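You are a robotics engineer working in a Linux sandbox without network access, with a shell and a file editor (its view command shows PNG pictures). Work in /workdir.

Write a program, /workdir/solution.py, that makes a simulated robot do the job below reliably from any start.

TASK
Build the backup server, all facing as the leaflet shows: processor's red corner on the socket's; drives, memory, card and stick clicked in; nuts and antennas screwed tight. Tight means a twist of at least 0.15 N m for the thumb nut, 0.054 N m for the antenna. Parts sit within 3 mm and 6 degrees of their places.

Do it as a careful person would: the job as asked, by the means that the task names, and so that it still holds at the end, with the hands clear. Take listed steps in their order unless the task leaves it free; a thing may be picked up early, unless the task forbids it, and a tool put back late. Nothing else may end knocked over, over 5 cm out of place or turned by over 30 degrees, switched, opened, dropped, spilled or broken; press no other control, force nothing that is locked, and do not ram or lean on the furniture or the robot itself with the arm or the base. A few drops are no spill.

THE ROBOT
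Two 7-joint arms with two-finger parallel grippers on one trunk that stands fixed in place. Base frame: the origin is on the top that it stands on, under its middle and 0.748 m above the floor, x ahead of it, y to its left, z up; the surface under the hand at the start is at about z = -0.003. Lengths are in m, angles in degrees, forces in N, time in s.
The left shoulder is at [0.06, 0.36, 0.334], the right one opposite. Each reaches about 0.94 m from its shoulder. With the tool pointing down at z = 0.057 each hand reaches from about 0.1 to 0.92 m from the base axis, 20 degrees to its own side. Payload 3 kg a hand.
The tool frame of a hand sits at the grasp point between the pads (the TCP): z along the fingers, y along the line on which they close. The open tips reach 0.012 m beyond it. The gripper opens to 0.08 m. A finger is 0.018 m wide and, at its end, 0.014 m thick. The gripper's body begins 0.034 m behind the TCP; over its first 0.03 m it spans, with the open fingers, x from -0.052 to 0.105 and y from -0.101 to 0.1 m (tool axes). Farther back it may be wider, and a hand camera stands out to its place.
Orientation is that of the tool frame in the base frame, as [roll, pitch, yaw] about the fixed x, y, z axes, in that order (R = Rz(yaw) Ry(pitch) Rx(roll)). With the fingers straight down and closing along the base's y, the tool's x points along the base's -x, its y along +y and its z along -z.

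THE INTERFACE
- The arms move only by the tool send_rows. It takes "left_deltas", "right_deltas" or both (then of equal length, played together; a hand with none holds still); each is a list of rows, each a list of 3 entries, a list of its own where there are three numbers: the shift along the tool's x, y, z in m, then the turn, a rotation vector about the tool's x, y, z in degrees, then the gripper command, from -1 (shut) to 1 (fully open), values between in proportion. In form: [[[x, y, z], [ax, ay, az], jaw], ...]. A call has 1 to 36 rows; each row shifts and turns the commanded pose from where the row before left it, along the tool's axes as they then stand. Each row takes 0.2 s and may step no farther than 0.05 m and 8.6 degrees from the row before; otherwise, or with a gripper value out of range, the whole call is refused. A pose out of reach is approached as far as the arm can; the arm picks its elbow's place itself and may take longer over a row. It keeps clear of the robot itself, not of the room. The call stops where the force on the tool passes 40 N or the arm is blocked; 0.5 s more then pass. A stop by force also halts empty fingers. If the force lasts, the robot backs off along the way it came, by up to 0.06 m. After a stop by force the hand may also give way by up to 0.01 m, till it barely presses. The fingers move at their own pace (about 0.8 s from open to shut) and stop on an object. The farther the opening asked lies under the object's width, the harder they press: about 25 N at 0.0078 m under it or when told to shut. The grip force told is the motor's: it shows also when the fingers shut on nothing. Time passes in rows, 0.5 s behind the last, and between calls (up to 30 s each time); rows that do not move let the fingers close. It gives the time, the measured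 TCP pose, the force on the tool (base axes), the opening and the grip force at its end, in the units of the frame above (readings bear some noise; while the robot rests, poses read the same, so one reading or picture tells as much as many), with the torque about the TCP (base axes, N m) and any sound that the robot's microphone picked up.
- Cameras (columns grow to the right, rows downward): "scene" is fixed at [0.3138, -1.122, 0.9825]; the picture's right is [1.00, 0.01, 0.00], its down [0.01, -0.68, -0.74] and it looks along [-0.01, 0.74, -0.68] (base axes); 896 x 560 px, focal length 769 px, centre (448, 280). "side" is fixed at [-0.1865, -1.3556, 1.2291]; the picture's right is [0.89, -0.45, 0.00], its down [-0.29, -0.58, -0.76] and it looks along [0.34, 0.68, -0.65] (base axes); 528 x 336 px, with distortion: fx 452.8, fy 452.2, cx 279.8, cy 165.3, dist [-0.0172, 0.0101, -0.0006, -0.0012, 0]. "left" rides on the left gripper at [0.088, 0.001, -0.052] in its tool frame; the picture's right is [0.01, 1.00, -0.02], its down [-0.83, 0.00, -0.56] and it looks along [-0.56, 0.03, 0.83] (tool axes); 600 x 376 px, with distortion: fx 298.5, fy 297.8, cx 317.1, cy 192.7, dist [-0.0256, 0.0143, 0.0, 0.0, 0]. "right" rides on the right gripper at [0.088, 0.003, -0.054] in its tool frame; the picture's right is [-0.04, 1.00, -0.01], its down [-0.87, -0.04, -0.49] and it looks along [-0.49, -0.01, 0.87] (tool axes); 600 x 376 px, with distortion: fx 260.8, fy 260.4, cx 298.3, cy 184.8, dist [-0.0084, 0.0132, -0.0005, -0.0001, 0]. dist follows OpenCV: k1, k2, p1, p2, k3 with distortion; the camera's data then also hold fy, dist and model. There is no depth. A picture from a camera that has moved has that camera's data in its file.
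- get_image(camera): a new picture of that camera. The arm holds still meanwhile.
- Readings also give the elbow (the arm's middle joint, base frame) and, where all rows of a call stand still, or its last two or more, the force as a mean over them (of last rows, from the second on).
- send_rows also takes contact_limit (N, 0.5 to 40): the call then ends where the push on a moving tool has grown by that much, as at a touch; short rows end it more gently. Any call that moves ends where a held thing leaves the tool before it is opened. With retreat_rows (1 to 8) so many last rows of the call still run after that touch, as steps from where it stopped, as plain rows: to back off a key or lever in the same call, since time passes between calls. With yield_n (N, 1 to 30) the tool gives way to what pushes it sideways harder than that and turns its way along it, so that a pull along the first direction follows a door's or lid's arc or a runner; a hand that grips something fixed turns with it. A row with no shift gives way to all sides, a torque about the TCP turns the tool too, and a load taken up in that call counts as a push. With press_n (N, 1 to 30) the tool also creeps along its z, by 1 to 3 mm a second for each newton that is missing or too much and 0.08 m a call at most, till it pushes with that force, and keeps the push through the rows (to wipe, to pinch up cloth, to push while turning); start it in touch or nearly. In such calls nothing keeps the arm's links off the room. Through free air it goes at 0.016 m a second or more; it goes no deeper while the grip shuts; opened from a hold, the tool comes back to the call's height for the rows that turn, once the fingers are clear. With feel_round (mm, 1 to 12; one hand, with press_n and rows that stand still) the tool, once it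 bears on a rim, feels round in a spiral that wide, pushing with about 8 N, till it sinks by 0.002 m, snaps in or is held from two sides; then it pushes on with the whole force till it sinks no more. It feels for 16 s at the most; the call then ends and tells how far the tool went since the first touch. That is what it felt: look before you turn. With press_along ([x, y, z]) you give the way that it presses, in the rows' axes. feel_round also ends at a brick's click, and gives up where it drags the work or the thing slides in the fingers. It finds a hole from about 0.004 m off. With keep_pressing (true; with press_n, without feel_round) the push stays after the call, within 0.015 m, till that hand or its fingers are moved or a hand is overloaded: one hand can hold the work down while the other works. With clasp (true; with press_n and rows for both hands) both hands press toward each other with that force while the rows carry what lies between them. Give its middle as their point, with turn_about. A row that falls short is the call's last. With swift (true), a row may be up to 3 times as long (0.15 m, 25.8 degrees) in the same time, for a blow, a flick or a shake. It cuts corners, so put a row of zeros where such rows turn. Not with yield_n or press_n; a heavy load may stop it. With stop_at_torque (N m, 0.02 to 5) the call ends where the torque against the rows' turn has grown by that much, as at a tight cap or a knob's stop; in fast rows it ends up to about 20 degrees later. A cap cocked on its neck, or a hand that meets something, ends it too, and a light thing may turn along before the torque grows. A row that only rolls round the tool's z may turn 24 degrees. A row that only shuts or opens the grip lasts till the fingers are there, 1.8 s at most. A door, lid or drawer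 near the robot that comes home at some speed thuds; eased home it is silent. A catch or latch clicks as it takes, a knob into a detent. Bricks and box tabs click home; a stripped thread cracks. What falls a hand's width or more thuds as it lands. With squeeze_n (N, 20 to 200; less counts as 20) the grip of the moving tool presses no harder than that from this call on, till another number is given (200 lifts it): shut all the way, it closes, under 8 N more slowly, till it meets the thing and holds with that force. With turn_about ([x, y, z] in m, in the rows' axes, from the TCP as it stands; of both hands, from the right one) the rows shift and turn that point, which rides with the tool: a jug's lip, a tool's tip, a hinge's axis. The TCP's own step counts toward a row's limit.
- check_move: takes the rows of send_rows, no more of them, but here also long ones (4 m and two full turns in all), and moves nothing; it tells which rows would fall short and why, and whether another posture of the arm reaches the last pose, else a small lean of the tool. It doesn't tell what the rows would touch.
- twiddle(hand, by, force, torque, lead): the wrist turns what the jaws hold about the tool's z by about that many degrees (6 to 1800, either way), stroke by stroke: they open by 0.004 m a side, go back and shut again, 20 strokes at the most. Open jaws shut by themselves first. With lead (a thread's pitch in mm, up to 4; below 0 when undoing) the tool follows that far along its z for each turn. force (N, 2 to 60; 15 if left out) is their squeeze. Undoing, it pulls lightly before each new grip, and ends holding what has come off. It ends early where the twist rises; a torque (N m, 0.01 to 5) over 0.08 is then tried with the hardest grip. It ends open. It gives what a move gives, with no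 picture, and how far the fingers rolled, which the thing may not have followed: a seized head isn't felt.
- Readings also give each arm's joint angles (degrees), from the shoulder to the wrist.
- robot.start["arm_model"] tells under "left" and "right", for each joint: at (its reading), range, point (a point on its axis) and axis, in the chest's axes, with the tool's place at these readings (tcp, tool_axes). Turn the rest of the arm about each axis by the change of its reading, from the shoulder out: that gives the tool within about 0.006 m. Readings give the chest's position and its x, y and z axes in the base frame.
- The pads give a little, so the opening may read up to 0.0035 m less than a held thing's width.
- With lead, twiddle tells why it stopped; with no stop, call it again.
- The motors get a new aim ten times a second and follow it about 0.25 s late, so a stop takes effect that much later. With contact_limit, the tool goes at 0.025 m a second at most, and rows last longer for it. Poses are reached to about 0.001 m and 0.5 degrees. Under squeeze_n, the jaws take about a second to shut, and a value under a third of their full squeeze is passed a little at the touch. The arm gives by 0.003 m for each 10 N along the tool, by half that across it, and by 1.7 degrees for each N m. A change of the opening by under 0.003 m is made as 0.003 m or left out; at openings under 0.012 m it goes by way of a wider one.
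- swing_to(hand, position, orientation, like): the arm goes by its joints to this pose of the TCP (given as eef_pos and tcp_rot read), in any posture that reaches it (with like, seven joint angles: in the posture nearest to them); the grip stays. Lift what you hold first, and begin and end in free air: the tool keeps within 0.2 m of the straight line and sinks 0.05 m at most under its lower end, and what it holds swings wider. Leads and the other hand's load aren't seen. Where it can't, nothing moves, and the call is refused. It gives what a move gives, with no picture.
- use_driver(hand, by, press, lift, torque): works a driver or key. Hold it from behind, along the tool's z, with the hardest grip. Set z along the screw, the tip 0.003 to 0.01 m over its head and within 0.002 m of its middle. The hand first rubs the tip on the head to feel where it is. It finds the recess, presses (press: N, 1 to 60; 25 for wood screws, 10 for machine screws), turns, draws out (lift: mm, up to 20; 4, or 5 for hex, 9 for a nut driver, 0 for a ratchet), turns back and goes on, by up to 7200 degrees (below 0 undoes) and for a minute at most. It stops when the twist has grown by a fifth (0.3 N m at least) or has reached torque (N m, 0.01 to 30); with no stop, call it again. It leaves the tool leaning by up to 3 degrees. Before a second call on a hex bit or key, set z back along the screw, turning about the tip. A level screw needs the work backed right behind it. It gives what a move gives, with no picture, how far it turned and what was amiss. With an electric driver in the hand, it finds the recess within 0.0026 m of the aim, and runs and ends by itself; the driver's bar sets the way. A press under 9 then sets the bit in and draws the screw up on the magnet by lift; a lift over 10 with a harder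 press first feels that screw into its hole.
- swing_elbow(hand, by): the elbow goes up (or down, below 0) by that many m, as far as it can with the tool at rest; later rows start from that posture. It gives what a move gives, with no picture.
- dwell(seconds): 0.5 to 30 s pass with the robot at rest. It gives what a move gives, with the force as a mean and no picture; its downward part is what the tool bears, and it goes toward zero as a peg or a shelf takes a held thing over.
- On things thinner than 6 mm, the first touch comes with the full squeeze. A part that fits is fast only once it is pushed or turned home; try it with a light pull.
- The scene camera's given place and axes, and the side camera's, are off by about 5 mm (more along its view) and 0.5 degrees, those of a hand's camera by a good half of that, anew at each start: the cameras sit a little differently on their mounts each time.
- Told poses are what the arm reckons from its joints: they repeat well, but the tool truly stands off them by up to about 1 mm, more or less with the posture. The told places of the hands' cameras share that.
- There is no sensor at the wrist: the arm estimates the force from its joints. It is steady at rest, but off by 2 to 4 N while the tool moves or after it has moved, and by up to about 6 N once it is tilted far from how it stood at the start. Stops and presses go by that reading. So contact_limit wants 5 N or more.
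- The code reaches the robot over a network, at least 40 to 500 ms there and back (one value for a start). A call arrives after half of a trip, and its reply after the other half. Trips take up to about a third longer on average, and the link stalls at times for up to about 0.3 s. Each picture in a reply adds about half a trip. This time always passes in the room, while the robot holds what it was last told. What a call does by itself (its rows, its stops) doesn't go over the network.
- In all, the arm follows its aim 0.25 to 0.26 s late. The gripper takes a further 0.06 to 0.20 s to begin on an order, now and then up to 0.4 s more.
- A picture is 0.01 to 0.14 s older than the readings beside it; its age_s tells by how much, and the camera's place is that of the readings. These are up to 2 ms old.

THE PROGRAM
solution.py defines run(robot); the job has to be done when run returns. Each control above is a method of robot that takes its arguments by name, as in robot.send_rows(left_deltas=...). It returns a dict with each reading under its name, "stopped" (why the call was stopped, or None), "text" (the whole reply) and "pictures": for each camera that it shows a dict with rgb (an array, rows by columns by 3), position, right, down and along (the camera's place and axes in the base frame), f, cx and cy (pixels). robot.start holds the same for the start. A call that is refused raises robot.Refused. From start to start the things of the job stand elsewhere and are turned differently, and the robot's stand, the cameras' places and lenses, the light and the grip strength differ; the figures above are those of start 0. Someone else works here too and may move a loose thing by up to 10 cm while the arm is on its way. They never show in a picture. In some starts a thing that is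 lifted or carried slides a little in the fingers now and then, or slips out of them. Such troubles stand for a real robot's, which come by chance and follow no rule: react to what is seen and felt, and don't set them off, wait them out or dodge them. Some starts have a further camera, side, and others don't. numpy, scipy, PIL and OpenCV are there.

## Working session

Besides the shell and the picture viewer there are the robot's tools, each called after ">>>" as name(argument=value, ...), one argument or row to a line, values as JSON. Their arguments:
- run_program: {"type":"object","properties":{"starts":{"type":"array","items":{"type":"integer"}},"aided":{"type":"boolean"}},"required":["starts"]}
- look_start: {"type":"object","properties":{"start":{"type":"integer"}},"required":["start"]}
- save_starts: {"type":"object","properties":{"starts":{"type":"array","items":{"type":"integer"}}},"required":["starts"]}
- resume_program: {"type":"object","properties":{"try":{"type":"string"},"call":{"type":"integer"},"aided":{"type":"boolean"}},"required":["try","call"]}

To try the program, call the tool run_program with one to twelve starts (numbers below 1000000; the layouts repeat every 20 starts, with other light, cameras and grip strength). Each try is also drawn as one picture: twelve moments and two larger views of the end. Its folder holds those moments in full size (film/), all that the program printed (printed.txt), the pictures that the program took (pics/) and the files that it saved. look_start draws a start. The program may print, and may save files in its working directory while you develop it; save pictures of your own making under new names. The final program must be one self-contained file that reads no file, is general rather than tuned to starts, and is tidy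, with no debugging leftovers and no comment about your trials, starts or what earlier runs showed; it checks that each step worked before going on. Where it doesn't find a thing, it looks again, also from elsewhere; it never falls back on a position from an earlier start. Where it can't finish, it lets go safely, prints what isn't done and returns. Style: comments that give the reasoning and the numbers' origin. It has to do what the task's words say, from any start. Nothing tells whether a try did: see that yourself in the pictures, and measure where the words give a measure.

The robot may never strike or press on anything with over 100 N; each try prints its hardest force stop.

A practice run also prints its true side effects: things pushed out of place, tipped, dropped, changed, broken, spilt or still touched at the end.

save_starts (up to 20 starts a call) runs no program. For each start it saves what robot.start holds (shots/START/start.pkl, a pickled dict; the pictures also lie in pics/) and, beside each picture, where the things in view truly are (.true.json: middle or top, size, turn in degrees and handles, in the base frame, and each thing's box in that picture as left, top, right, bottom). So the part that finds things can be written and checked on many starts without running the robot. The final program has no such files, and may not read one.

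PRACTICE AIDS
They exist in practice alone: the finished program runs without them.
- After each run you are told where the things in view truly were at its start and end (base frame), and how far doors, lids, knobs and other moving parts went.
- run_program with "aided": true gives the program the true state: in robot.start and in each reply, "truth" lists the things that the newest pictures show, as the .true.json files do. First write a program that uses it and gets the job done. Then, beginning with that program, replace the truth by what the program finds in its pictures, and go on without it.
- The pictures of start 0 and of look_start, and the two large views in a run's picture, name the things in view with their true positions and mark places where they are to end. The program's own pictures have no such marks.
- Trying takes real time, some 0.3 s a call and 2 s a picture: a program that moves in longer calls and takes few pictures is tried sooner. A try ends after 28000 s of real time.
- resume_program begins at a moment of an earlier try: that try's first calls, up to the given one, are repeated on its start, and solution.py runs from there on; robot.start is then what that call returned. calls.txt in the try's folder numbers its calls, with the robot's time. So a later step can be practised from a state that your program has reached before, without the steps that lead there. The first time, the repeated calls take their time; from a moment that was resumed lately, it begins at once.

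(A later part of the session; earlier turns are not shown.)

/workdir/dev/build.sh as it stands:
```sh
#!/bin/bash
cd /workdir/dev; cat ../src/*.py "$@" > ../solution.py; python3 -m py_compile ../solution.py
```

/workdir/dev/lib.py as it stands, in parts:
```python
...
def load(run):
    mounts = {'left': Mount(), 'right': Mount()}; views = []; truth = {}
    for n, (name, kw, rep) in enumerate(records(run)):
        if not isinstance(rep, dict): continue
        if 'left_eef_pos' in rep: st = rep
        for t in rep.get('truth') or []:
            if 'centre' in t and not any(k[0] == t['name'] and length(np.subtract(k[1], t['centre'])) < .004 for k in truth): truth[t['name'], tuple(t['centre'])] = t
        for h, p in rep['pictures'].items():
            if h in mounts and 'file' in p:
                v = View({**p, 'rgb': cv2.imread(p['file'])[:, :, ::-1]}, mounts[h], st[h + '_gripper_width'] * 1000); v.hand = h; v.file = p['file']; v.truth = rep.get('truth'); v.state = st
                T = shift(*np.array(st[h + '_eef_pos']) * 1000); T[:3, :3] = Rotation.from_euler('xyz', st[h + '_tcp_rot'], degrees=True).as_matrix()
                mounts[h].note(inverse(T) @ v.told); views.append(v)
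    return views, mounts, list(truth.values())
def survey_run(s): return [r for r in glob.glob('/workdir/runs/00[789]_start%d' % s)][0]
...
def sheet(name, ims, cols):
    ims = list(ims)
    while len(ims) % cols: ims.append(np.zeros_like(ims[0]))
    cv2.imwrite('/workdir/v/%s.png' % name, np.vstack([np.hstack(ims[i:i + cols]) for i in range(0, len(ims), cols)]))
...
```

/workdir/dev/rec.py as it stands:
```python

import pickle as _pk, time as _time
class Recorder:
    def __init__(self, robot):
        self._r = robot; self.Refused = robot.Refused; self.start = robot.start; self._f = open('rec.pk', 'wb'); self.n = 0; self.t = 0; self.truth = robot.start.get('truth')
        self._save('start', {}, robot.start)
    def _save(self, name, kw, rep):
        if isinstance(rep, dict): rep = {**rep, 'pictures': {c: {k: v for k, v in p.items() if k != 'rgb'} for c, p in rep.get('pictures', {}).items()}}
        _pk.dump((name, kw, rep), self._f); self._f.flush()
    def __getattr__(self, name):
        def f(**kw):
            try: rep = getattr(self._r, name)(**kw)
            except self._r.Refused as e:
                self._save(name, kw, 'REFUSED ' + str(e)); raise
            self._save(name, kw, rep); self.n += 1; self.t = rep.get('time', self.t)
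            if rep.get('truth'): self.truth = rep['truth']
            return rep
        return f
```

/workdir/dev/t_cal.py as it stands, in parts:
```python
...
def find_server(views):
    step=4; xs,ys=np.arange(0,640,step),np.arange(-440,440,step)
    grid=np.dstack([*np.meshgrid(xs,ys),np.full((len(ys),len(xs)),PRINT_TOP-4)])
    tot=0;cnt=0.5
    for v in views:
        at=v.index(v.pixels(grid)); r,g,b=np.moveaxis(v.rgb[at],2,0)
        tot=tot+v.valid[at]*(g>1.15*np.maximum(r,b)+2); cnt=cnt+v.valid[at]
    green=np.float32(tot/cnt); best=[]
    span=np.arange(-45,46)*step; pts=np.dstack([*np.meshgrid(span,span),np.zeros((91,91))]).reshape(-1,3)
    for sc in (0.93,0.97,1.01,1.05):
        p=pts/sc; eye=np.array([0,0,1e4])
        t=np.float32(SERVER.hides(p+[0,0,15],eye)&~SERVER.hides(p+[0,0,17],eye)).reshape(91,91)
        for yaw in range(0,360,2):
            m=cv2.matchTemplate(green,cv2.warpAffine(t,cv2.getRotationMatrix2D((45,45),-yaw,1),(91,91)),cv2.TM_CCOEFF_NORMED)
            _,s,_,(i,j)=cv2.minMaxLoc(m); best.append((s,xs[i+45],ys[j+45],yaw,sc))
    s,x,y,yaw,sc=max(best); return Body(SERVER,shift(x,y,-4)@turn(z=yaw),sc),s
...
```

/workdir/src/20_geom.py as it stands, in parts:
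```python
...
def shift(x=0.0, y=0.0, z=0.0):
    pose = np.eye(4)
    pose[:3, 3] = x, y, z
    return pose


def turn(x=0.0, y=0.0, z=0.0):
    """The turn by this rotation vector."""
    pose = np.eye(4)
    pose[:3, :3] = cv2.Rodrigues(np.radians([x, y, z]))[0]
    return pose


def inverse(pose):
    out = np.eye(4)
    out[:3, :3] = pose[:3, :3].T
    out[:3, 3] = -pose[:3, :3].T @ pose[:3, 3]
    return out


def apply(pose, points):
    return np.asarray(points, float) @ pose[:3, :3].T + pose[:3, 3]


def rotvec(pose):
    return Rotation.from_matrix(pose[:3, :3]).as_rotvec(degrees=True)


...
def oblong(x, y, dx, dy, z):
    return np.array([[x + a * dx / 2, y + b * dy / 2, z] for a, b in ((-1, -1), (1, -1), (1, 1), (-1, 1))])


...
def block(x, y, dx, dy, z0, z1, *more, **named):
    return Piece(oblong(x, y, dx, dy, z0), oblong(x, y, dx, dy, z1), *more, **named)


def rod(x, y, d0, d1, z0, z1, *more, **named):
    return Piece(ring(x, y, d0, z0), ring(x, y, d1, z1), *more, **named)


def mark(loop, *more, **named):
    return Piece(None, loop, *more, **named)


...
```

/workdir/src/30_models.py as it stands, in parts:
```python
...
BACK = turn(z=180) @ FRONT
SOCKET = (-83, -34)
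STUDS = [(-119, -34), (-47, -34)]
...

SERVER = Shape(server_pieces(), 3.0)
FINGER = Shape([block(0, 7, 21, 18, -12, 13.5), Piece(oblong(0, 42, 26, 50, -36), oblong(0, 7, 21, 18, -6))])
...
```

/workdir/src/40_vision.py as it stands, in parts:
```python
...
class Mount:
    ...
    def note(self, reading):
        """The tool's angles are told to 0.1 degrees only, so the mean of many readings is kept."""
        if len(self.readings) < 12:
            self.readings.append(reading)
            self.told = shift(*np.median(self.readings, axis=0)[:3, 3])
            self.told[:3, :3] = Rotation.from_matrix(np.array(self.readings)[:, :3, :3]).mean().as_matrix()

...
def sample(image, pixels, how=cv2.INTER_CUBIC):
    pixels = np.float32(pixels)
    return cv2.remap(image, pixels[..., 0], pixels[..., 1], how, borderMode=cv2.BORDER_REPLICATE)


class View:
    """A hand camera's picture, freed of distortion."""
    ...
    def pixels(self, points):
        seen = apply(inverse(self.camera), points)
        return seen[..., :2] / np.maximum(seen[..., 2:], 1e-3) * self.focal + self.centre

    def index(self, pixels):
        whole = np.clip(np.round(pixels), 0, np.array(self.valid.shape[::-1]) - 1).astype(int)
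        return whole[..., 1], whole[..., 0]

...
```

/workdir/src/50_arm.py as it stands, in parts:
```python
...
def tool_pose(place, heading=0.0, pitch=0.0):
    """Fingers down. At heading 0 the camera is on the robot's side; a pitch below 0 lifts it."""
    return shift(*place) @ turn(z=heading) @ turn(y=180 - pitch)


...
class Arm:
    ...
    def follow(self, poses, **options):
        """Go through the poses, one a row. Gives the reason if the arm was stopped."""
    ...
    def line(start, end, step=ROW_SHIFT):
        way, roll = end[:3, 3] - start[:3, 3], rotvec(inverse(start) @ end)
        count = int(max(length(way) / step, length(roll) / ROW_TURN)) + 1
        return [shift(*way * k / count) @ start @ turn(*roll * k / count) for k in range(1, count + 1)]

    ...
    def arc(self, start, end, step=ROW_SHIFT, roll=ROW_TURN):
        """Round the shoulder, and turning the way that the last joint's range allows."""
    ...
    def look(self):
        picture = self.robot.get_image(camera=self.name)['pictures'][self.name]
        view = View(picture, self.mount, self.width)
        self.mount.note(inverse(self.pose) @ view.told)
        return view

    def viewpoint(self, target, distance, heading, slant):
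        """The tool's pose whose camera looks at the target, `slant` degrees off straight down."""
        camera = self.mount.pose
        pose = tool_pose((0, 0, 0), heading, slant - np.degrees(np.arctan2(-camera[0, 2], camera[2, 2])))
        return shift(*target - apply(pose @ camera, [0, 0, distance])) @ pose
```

```bash
cd /workdir/dev && python3 - <<'E'
s=open('../src/30_models.py').read()
a=s.index('SOCKET = '); b=s.index('SERVER = Shape')
s=s[:a]+'''SOCKET = (-83, -36)
STUDS = [(-119, -36), (-47, -36)]
POSTS = [(36, 68), (116, 68)]
MEMORY_SLOTS = [(-83, 54), (-83, 24)]
BAYS = [(34, -4), (62, -4), (90, -4), (118, -4)]
CARD_SLOT, CELL_SLOT, STICK_SLOT = (-12, 40), (-12, -50), (76, -66)
PRINT_TOP = 19


def slot(place, outer, mouth, top, edges):
    return [block(*place, *outer, PRINT_TOP, top, edges=edges), mark(oblong(*place, *mouth, top))]


def server_pieces():
    pieces = [block(0, 0, 280, 174, 0, 16, edges=''), block(0, 0, 270, 164, 16, PRINT_TOP, edges='t'),
              block(76, -4, 107.6, 81.7, PRINT_TOP, 56, edges='ts'),
              block(*SOCKET, 47.4, 47.4, PRINT_TOP, 23, edges='b')]
    pieces += [mark(oblong(*bay, 10.5, 71, 56)) for bay in BAYS]
    for place in MEMORY_SLOTS:
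        pieces += slot(place, (77, 12), (68.6, 3.6), 29, 'tsb')
    pieces += slot(CARD_SLOT, (12, 63), (3.7, 54.7), 29, 'ts')
    pieces += slot(CELL_SLOT, (11.8, 29), (4.2, 21.2), 28, 'ts')
    pieces += slot(STICK_SLOT, (19, 11.4), (12.6, 5), 32, 'ts')
    for angle in (0, 90, 180, 270):
        corner = shift(*SOCKET) @ turn(z=angle)
        pieces += [block(side * 18, 21.5, 11.5, 4.4, 23, 26.5, edges='', at=corner) for side in (-1, 1)]
        wall = [(23.7, 23.7), (12.2, 23.7), (12.2, 19.3), (19.3, 19.3), (19.3, 12.2), (23.7, 12.2)]
        pieces.append(mark([(x, y, 26.5) for x, y in wall], at=corner))
    for stud, post in zip(STUDS, POSTS):
        pieces += [rod(*stud, 5, 5, PRINT_TOP, 80, edges=''), rod(*post, 10, 5, PRINT_TOP, 39, edges='')]
    return pieces


'''+s[b:]
open('../src/30_models.py','w').write(s)
E
time python3 t_cal.py | cut -c1-100
```

```text
 0 0.33 [  -3.    1. -180.  -14.] -> [  -2.1   -0.7   -1.  -179.9  -12.7] sc 0.24/0.27 n16 slack 3.0
 1 0.36 [  -3.    7. -180.  -28.] -> [ -3.    5.6   2.9 178.  -28.4] sc 0.23/0.28 n16 slack 3.75 0.6
 2 0.22 [-7. -4. -2. -8.] -> [-2.1 -3.   2.6  0.7 -0.2] sc 0.34/0.57 n15 slack 2.13 0.34 mounts [-0.
 3 0.21 [ 35. 318. -62.   2.] -> [ 16.2 305.7  12.  -59.7 -10.9] sc 0.03/0.18 n15 slack 0.62 0.23 mo
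 4 0.19 [   3.  -17. -180.   12.] -> [ -2.7 -11.4  -7.7 179.5  11. ] sc 0.19/0.27 n16 slack 2.57 0.4
 5 0.18 [ 25. 153. 179.  11.] -> [ 22.7 156.8   3.8 179.9  10.6] sc 0.14/0.20 n16 slack 3.05 0.70 mo
 6 0.33 [  -1.   -2. -180.  -15.] -> [  -0.6   -1.3   -2.7 -179.9  -13.4] sc 0.22/0.28 n16 slack 4.3
 7 0.38 [ -2.  -2.   1. -20.] -> [-2.2 -0.7  8.6  1.  -2.3] sc 0.37/0.48 n16 slack 2.38 0.37 mounts 
 8 0.34 [   3.    5. -180.  -20.] -> [  1.4   9.5   1.4 180.  -21.3] sc 0.23/0.26 n16 slack 3.04 0.6
 9 0.29 [ -4.   3.   1. -18.] -> [-0.3 -0.4 -0.8  0.4 -0.3] sc 0.30/0.69 n13 slack 1.08 0.24 mounts 
10 0.35 [  1.   2. 179. -20.] -> [   2.3    5.    -5.3 -179.1  -30.4] sc 0.25/0.27 n16 slack 3.43 0.
11 0.21 [   5.  -15. -180.   11.] -> [  6.2  -8.   -1.2 179.    4. ] sc 0.24/0.27 n16 slack 1.99 0.5
12 0.34 [  3.   5.   0. -17.] -> [0.6 0.8 0.4 0.2 1.6] sc 0.36/0.68 n13 slack 1.49 0.31 mounts [-2.8
13 0.31 [  3.   0.  -0. -14.] -> [-0.3  0.4  0.4  0.1  0.8] sc 0.34/0.72 n11 slack 0.13 0.04 mounts 
14 0.24 [-9. -2.  0. -9.] -> [-3.4 -0.2 -1.7  0.   2.1] sc 0.39/0.64 n15 slack 1.50 0.26 mounts [ 3.
15 0.19 [  1.  -1.   1. -13.] -> [ 0.3  0.1 -0.7 -0.4  0.3] sc 0.43/0.77 n15 slack 0.42 0.06 mounts 
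16 0.20 [-16. 289.  95.   4.] -> [-13.7 278.6   5.   95.2 -12.4] sc 0.02/0.13 n14 slack 0.56 0.13 mo
17 0.19 [ -20.  158. -180.    5.] -> [ -20.7  164.3   -8.  -179.3   13.1] sc 0.11/0.15 n16 slack 1.1
18 0.20 [ -5.   0.  -0. -12.] -> [-1.6 -0.2  1.7  0.3 -0.6] sc 0.42/0.72 n14 slack 2.52 0.47 mounts 
19 0.28 [   0.    1. -180.  -14.] -> [  1.5   0.7   7.2 179.9 -11.2] sc 0.21/0.25 n16 slack 2.29 0.4
real	0m25.775s
user	0m49.372s
sys	0m0.415s
```

```bash
cd /workdir/dev && sed -i 's/p+\[0,0,15\]/p+[0,0,PRINT_TOP-1]/; s/p+\[0,0,17\]/p+[0,0,PRINT_TOP+1]/' t_cal.py && python3 t_cal.py | sed 's/mounts.*//; s/\[.*->//' | tr -s ' '
```

```text
 0 0.87 [ 0.1 0.2 -1.8 0.7 -0.2] sc 0.60/0.76 n16 slack 0.80 0.16 
 1 0.85 [ 0.4 -0. -0.6 -0.2 0.5] sc 0.78/0.83 n16 slack 0.19 0.06 
 2 0.89 [-0.4 -0.7 -1.4 0.4 -0.4] sc 0.43/0.72 n14 slack 1.15 0.21 
 3 0.88 [-0.2 -0.6 -0.2 -0.2 -0.4] sc 0.69/0.79 n16 slack 0.25 0.11 
 4 0.91 [-0.2 -0.2 -0.7 -0.1 0.3] sc 0.62/0.77 n16 slack 0.46 0.06 
 5 0.87 [-0.1 -0.7 -0.3 -0.3 -0.2] sc 0.69/0.78 n16 slack 0.38 0.06 
 6 0.93 [-0.2 0.3 -0.3 0.4 0.7] sc 0.62/0.80 n16 slack 1.73 0.27 
 7 0.93 [ 0.1 -0.2 0.6 0.7 0.1] sc 0.72/0.76 n16 slack 0.25 0.07 
 8 0.86 [-0.7 0.3 -0.6 0.3 0.6] sc 0.58/0.69 n16 slack 0.30 0.08 
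 9 0.88 [-0.2 -0.9 -0.6 0.3 -0.4] sc 0.37/0.72 n15 slack 0.41 0.11 
10 0.88 [-0. 0. 0. -0.1 0.3] sc 0.64/0.72 n16 slack 0.31 0.07 
11 0.84 [ 0.3 0.1 -0.2 0.5 0.4] sc 0.60/0.72 n16 slack 0.49 0.07 
12 0.91 [ 0.1 0.8 -0.6 0.3 0.6] sc 0.57/0.72 n16 slack 1.29 0.27 
13 0.86 [-0.3 0.4 0.3 0.2 0.7] sc 0.65/0.77 n16 slack 0.23 0.06 
14 0.87 [ 0.4 -0.3 -0.8 0.3 -0.1] sc 0.57/0.76 n16 slack 0.44 0.12 
15 0.89 [ 0.3 0.1 -0.6 -0.4 0.3] sc 0.55/0.77 n16 slack 0.45 0.08 
16 0.89 [ 0.6 0.2 -0. -0.4 0.3] sc 0.61/0.75 n16 slack 0.27 0.04 
17 0.86 [-0.1 -0.4 -0.4 0.5 0.2] sc 0.57/0.72 n16 slack 0.28 0.06 
18 0.87 [ 0.1 -0.1 -0.7 0.5 -0.1] sc 0.68/0.75 n16 slack 0.39 0.08 
19 0.90 [ 0.2 0.7 -0.7 -0.1 -0.5] sc 0.68/0.77 n16 slack 0.37 0.07 
```

```bash
cd /workdir/dev && cat > e6.py <<'E'
def run(robot):
    robot = Recorder(robot); log = open('log.txt', 'w')
    L, R = arms = [Arm(robot, 'left'), Arm(robot, 'right')]
    def go(a, T):
        s = a.follow(a.arc(a.aim, T)); e = inverse(T) @ a.pose
        print(a.name, T[:3, 3].round(), s, e[:3, 3].round(1), rotvec(e).round(1), a.reply[a.name + '_joint angles'], a.width, file=log)
    for a in arms:
        a.mount.note(inverse(a.pose) @ View(robot.start['pictures'][a.name], a.mount, 80).told)
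        a.follow(a.line(a.aim, tool_pose((*a.aim[:2, 3], 370))))
    for a in sorted(arms, key=lambda a: -a.side * a.aim[1, 3]): go(a, tool_pose((400, a.side * 400, 370)))
    c = np.array([420, 100, 300.])
    go(L, tool_pose(c, 0))
    for d, dz, ws in ((330, 70, (80,)), (190, 10, (20,))):
        go(R, R.viewpoint(c + [0, 0, dz], d, 80, 90))
        for h in (-10, -100, -190):
            for w in ws:
                L.opening = w; go(L, tool_pose(c, h)); R.look()
    for w in (10, 8, 6, 0, 5, 40):
        L.opening = w; L.follow([L.aim]); print(w, L.width, L.reply['left_grasp_force'], L.reply['time'], file=log)
        if w == 0: R.look()
    print(L.reply['text'], file=log)
    log.close()
E
./build.sh rec.py e6.py
```

```text
(no output)
```

>>> run_program(
  starts=[3],
)

```text
start 3: the program ran to its end; ended at 39 s after 26 calls; force stops 2, the hardest at 51 N; side effects: none; picture: runs/011_start3/film.png
truly, at the start (base frame, m): backup server middle [0.297, -0.07, 0.03], turned -26.0 degrees; coin cell middle [0.221, 0.245, 0.009], turned 176.0 degrees; processor middle [0.299, 0.206, 0.01], turned 173.0 degrees; heat sink middle [0.357, 0.335, 0.012], turned -89.0 degrees; cooling fan middle [0.443, 0.336, 0.005], turned -89.0 degrees; hard drive middle [0.241, -0.289, 0.047], turned 0.0 degrees; hard drive middle [0.289, -0.289, 0.047], turned 0.0 degrees; hard drive middle [0.337, -0.289, 0.047], turned 0.0 degrees; hard drive middle [0.385, -0.288, 0.047], turned 0.0 degrees; memory module middle [0.246, 0.323, 0.014], turned 90.0 degrees; memory module middle [0.292, 0.349, 0.014], turned 95.0 degrees; network card middle [0.244, -0.409, 0.022], turned -180.0 degrees; boot stick middle [0.322, -0.41, 0.024], turned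 -112.0 degrees; thumb nut middle [0.441, 0.152, -0.001], turned 116.0 degrees; antenna middle [0.458, -0.298, 0.047], turned -67.0 degrees; thumb nut middle [0.375, 0.19, 0.007], turned 172.0 degrees
truly, at the end (base frame, m): backup server middle [0.297, -0.07, 0.03], turned -26.0 degrees; processor middle [0.299, 0.206, 0.01], turned 173.0 degrees; heat sink middle [0.357, 0.335, 0.012], turned -89.0 degrees; cooling fan middle [0.443, 0.336, 0.005], turned -89.0 degrees; hard drive middle [0.241, -0.289, 0.047], turned 0.0 degrees; hard drive middle [0.289, -0.289, 0.047], turned 0.0 degrees; hard drive middle [0.337, -0.289, 0.047], turned 0.0 degrees; hard drive middle [0.385, -0.288, 0.047], turned 0.0 degrees; memory module middle [0.246, 0.323, 0.014], turned 90.0 degrees; memory module middle [0.292, 0.349, 0.014], turned 95.0 degrees; network card middle [0.244, -0.409, 0.022], turned -180.0 degrees; boot stick middle [0.322, -0.41, 0.024], turned -112.0 degrees; thumb nut middle [0.441, 0.152, -0.001], turned 116.0 degrees; antenna middle [0.458, -0.298, 0.047], turned -67.0 degrees; thumb nut middle [0.375, 0.19, 0.007], turned 172.0 degrees; antenna middle [0.458, -0.384, 0.047], turned -180.0 degrees
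```

```bash
cd /workdir/dev && tail -n 32 ../runs/010_start3/log.txt | cut -c1-200; cat > t.py <<'E'
exec(open('lib.py').read())
views,mounts,T=load('../runs/010_start3'); P,S,M=pickle.load(open(survey_run(3)+'/cal.pk','rb'))
for h in M: mounts[h].error=M[h]
ims=[]
for v,ax,sc in zip([views[i] for i in (2,3,5,6)],(0,1,0,1),(2,2,7,7)):
    st=v.state; T=shift(*np.array(st['left_eef_pos'])*1000); T[:3,:3]=Rotation.from_euler('xyz',st['left_tcp_rot'],degrees=True).as_matrix()
    a=(np.arange(720)-360)/sc; z=(np.arange(560)-(500 if sc==2 else 420))/sc; A,Z=np.meshgrid(a,z); g=np.dstack([A*(ax==0),A*(ax==1),Z])
    im=np.ascontiguousarray((255*(sample(v.rgb,v.pixels(apply(T,g))).clip(0,255)/255)**.55).astype(np.uint8)[:,:,::-1]); st=50 if sc==2 else 10
    for k in range(-25,26):
        x=360+k*st*sc; y=(500 if sc==2 else 420)+k*st*sc
        if 0<=x<720: im[::4,x]=(0,255,255); cv2.putText(im,str(k*st),(x,555),0,.4,(0,255,255))
        if 0<=y<560: im[y,::4]=(0,255,255); cv2.putText(im,str(k*st),(0,y),0,.4,(0,255,255))
    ims.append(im)
sheet('a',ims,2)
E
python3 t.py
```

```text
tail: cannot open '../runs/010_start3/log.txt' for reading: No such file or directory
Traceback (most recent call last):
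  File "/workdir/dev/t.py", line 2, in <module>
    views,mounts,T=load('../runs/010_start3'); P,S,M=pickle.load(open(survey_run(3)+'/cal.pk','rb'))
                   ~~~~^^^^^^^^^^^^^^^^^^^^^^
  File "<string>", line 20, in load
  File "<string>", line 7, in records
FileNotFoundError: [Errno 2] No such file or directory: '../runs/010_start3/rec.pk'
```

View /workdir/v/a.png

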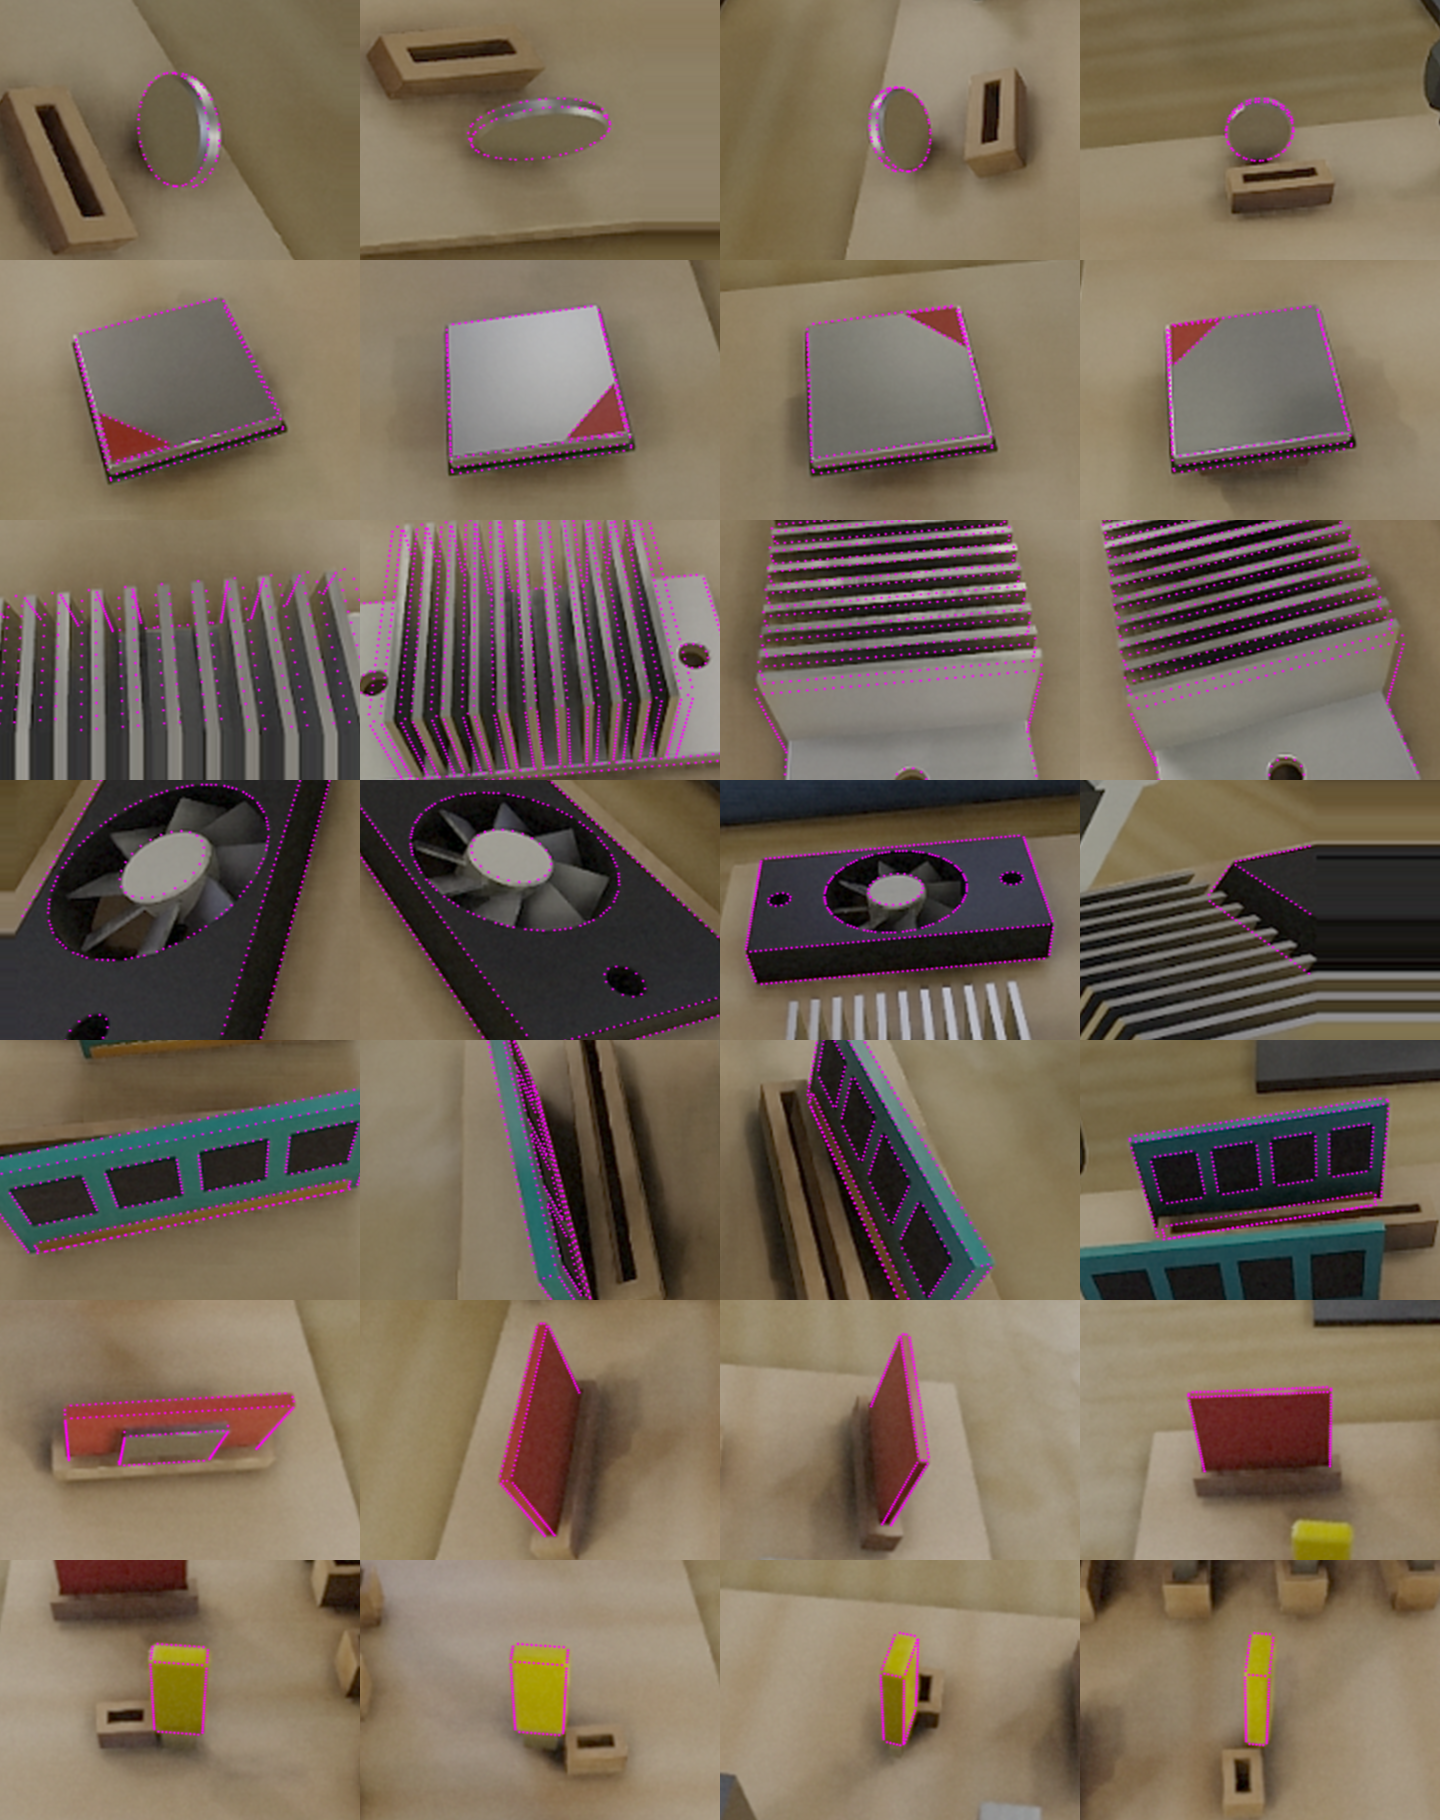

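```bash
cd /workdir/dev && tail -n 34 ../runs/011_start3/log.txt | cut -c1-260; sed -i 's/010_start3/011_start3/' t.py; rm ../v/a.png; python3 t.py
```

```text
left [420. 100. 300.] None [-0.4  0.2  0.4] [ 0.  -0.1  0.1] [36.5, -15.5, -0.7, 140.7, -0.1, 54.9, -154.2] 80.0
right [392.   7. 350.] None [ 0.4 -0.   0.8] [ 0.1  0.1 -0. ] [63.9, -21.9, -16.0, 149.2, 75.4, 20.7, -99.2] 80.0
left [420. 100. 300.] stopped in row 5 (right hand): the force on the tool passed its limit at 51 N (the readings are from after the stop) (hand on the other arm); the commanded pose is now the measured one [10.1 -9.3  1.3] [ -4.7   0.4 158.7] [34.4, -17.6, 3.
left [420. 100. 300.] stopped in row 5 (right hand): the force on the tool passed its limit at 49 N (the readings are from after the stop) (hand on the other arm); the commanded pose is now the measured one [-14.4 -17.2   0.2] [-3.7  2.7 51.3] [32.6, -19.1, 6.
left [420. 100. 300.] None [-0.1  0.1  0.8] [ 0.2 -0.5 -0.3] [37.1, -15.2, -1.2, 140.4, -0.3, 55.4, -153.6] 20.400000000000002
10 10.4 0.1 31.7
8 8.8 0.0 33.2
6 5.6 0.2 34.7
0 0.0 20.3 35.9
5 4.0 0.1 37.6
40 40.0 0.1 39.0
time: 39.0
left_eef_pos: [0.4198, 0.0998, 0.299]
left_tcp_rot: [-179.8, 0.5, -9.5]
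left_force: [-0.3, -0.8, -1.7]
left_mean force: [-0.29, -0.93, -1.64]
left_ft_torque: [-0.1, -0.03, -0.05]
left_gripper_width: 0.04
left_grasp_force: 0.1
left_joint angles: [37.0, -15.3, -1.1, 140.4, -0.3, 55.4, -153.4]
left_elbow: [0.058, 0.3627, 0.6609]
right_eef_pos: [0.4184, 0.0026, 0.3526]
right_tcp_rot: [-179.5, 53.9, -99.9]
right_force: [0.8, -1.0, -1.1]
right_mean force: [0.8, -1.08, -1.07]
right_ft_torque: [-0.19, 0.0, 0.11]
right_gripper_width: 0.08
right_grasp_force: 0.1
right_joint angles: [63.1, -19.5, -18.8, 146.2, 76.5, 23.5, -102.4]
right_elbow: [0.0687, -0.4001, 0.6581]
left joints allow a turn about the tool's z of: [60.0, -280.0]
chest position: [-0.0001, -0.0001, 0.3341]
chest axes: [[1.0, 0.0, 0.0], [0.0, 1.0, 0.0], [0.0, 0.0, 1.0]]
stops so far: 2, the hardest at 51 N
```

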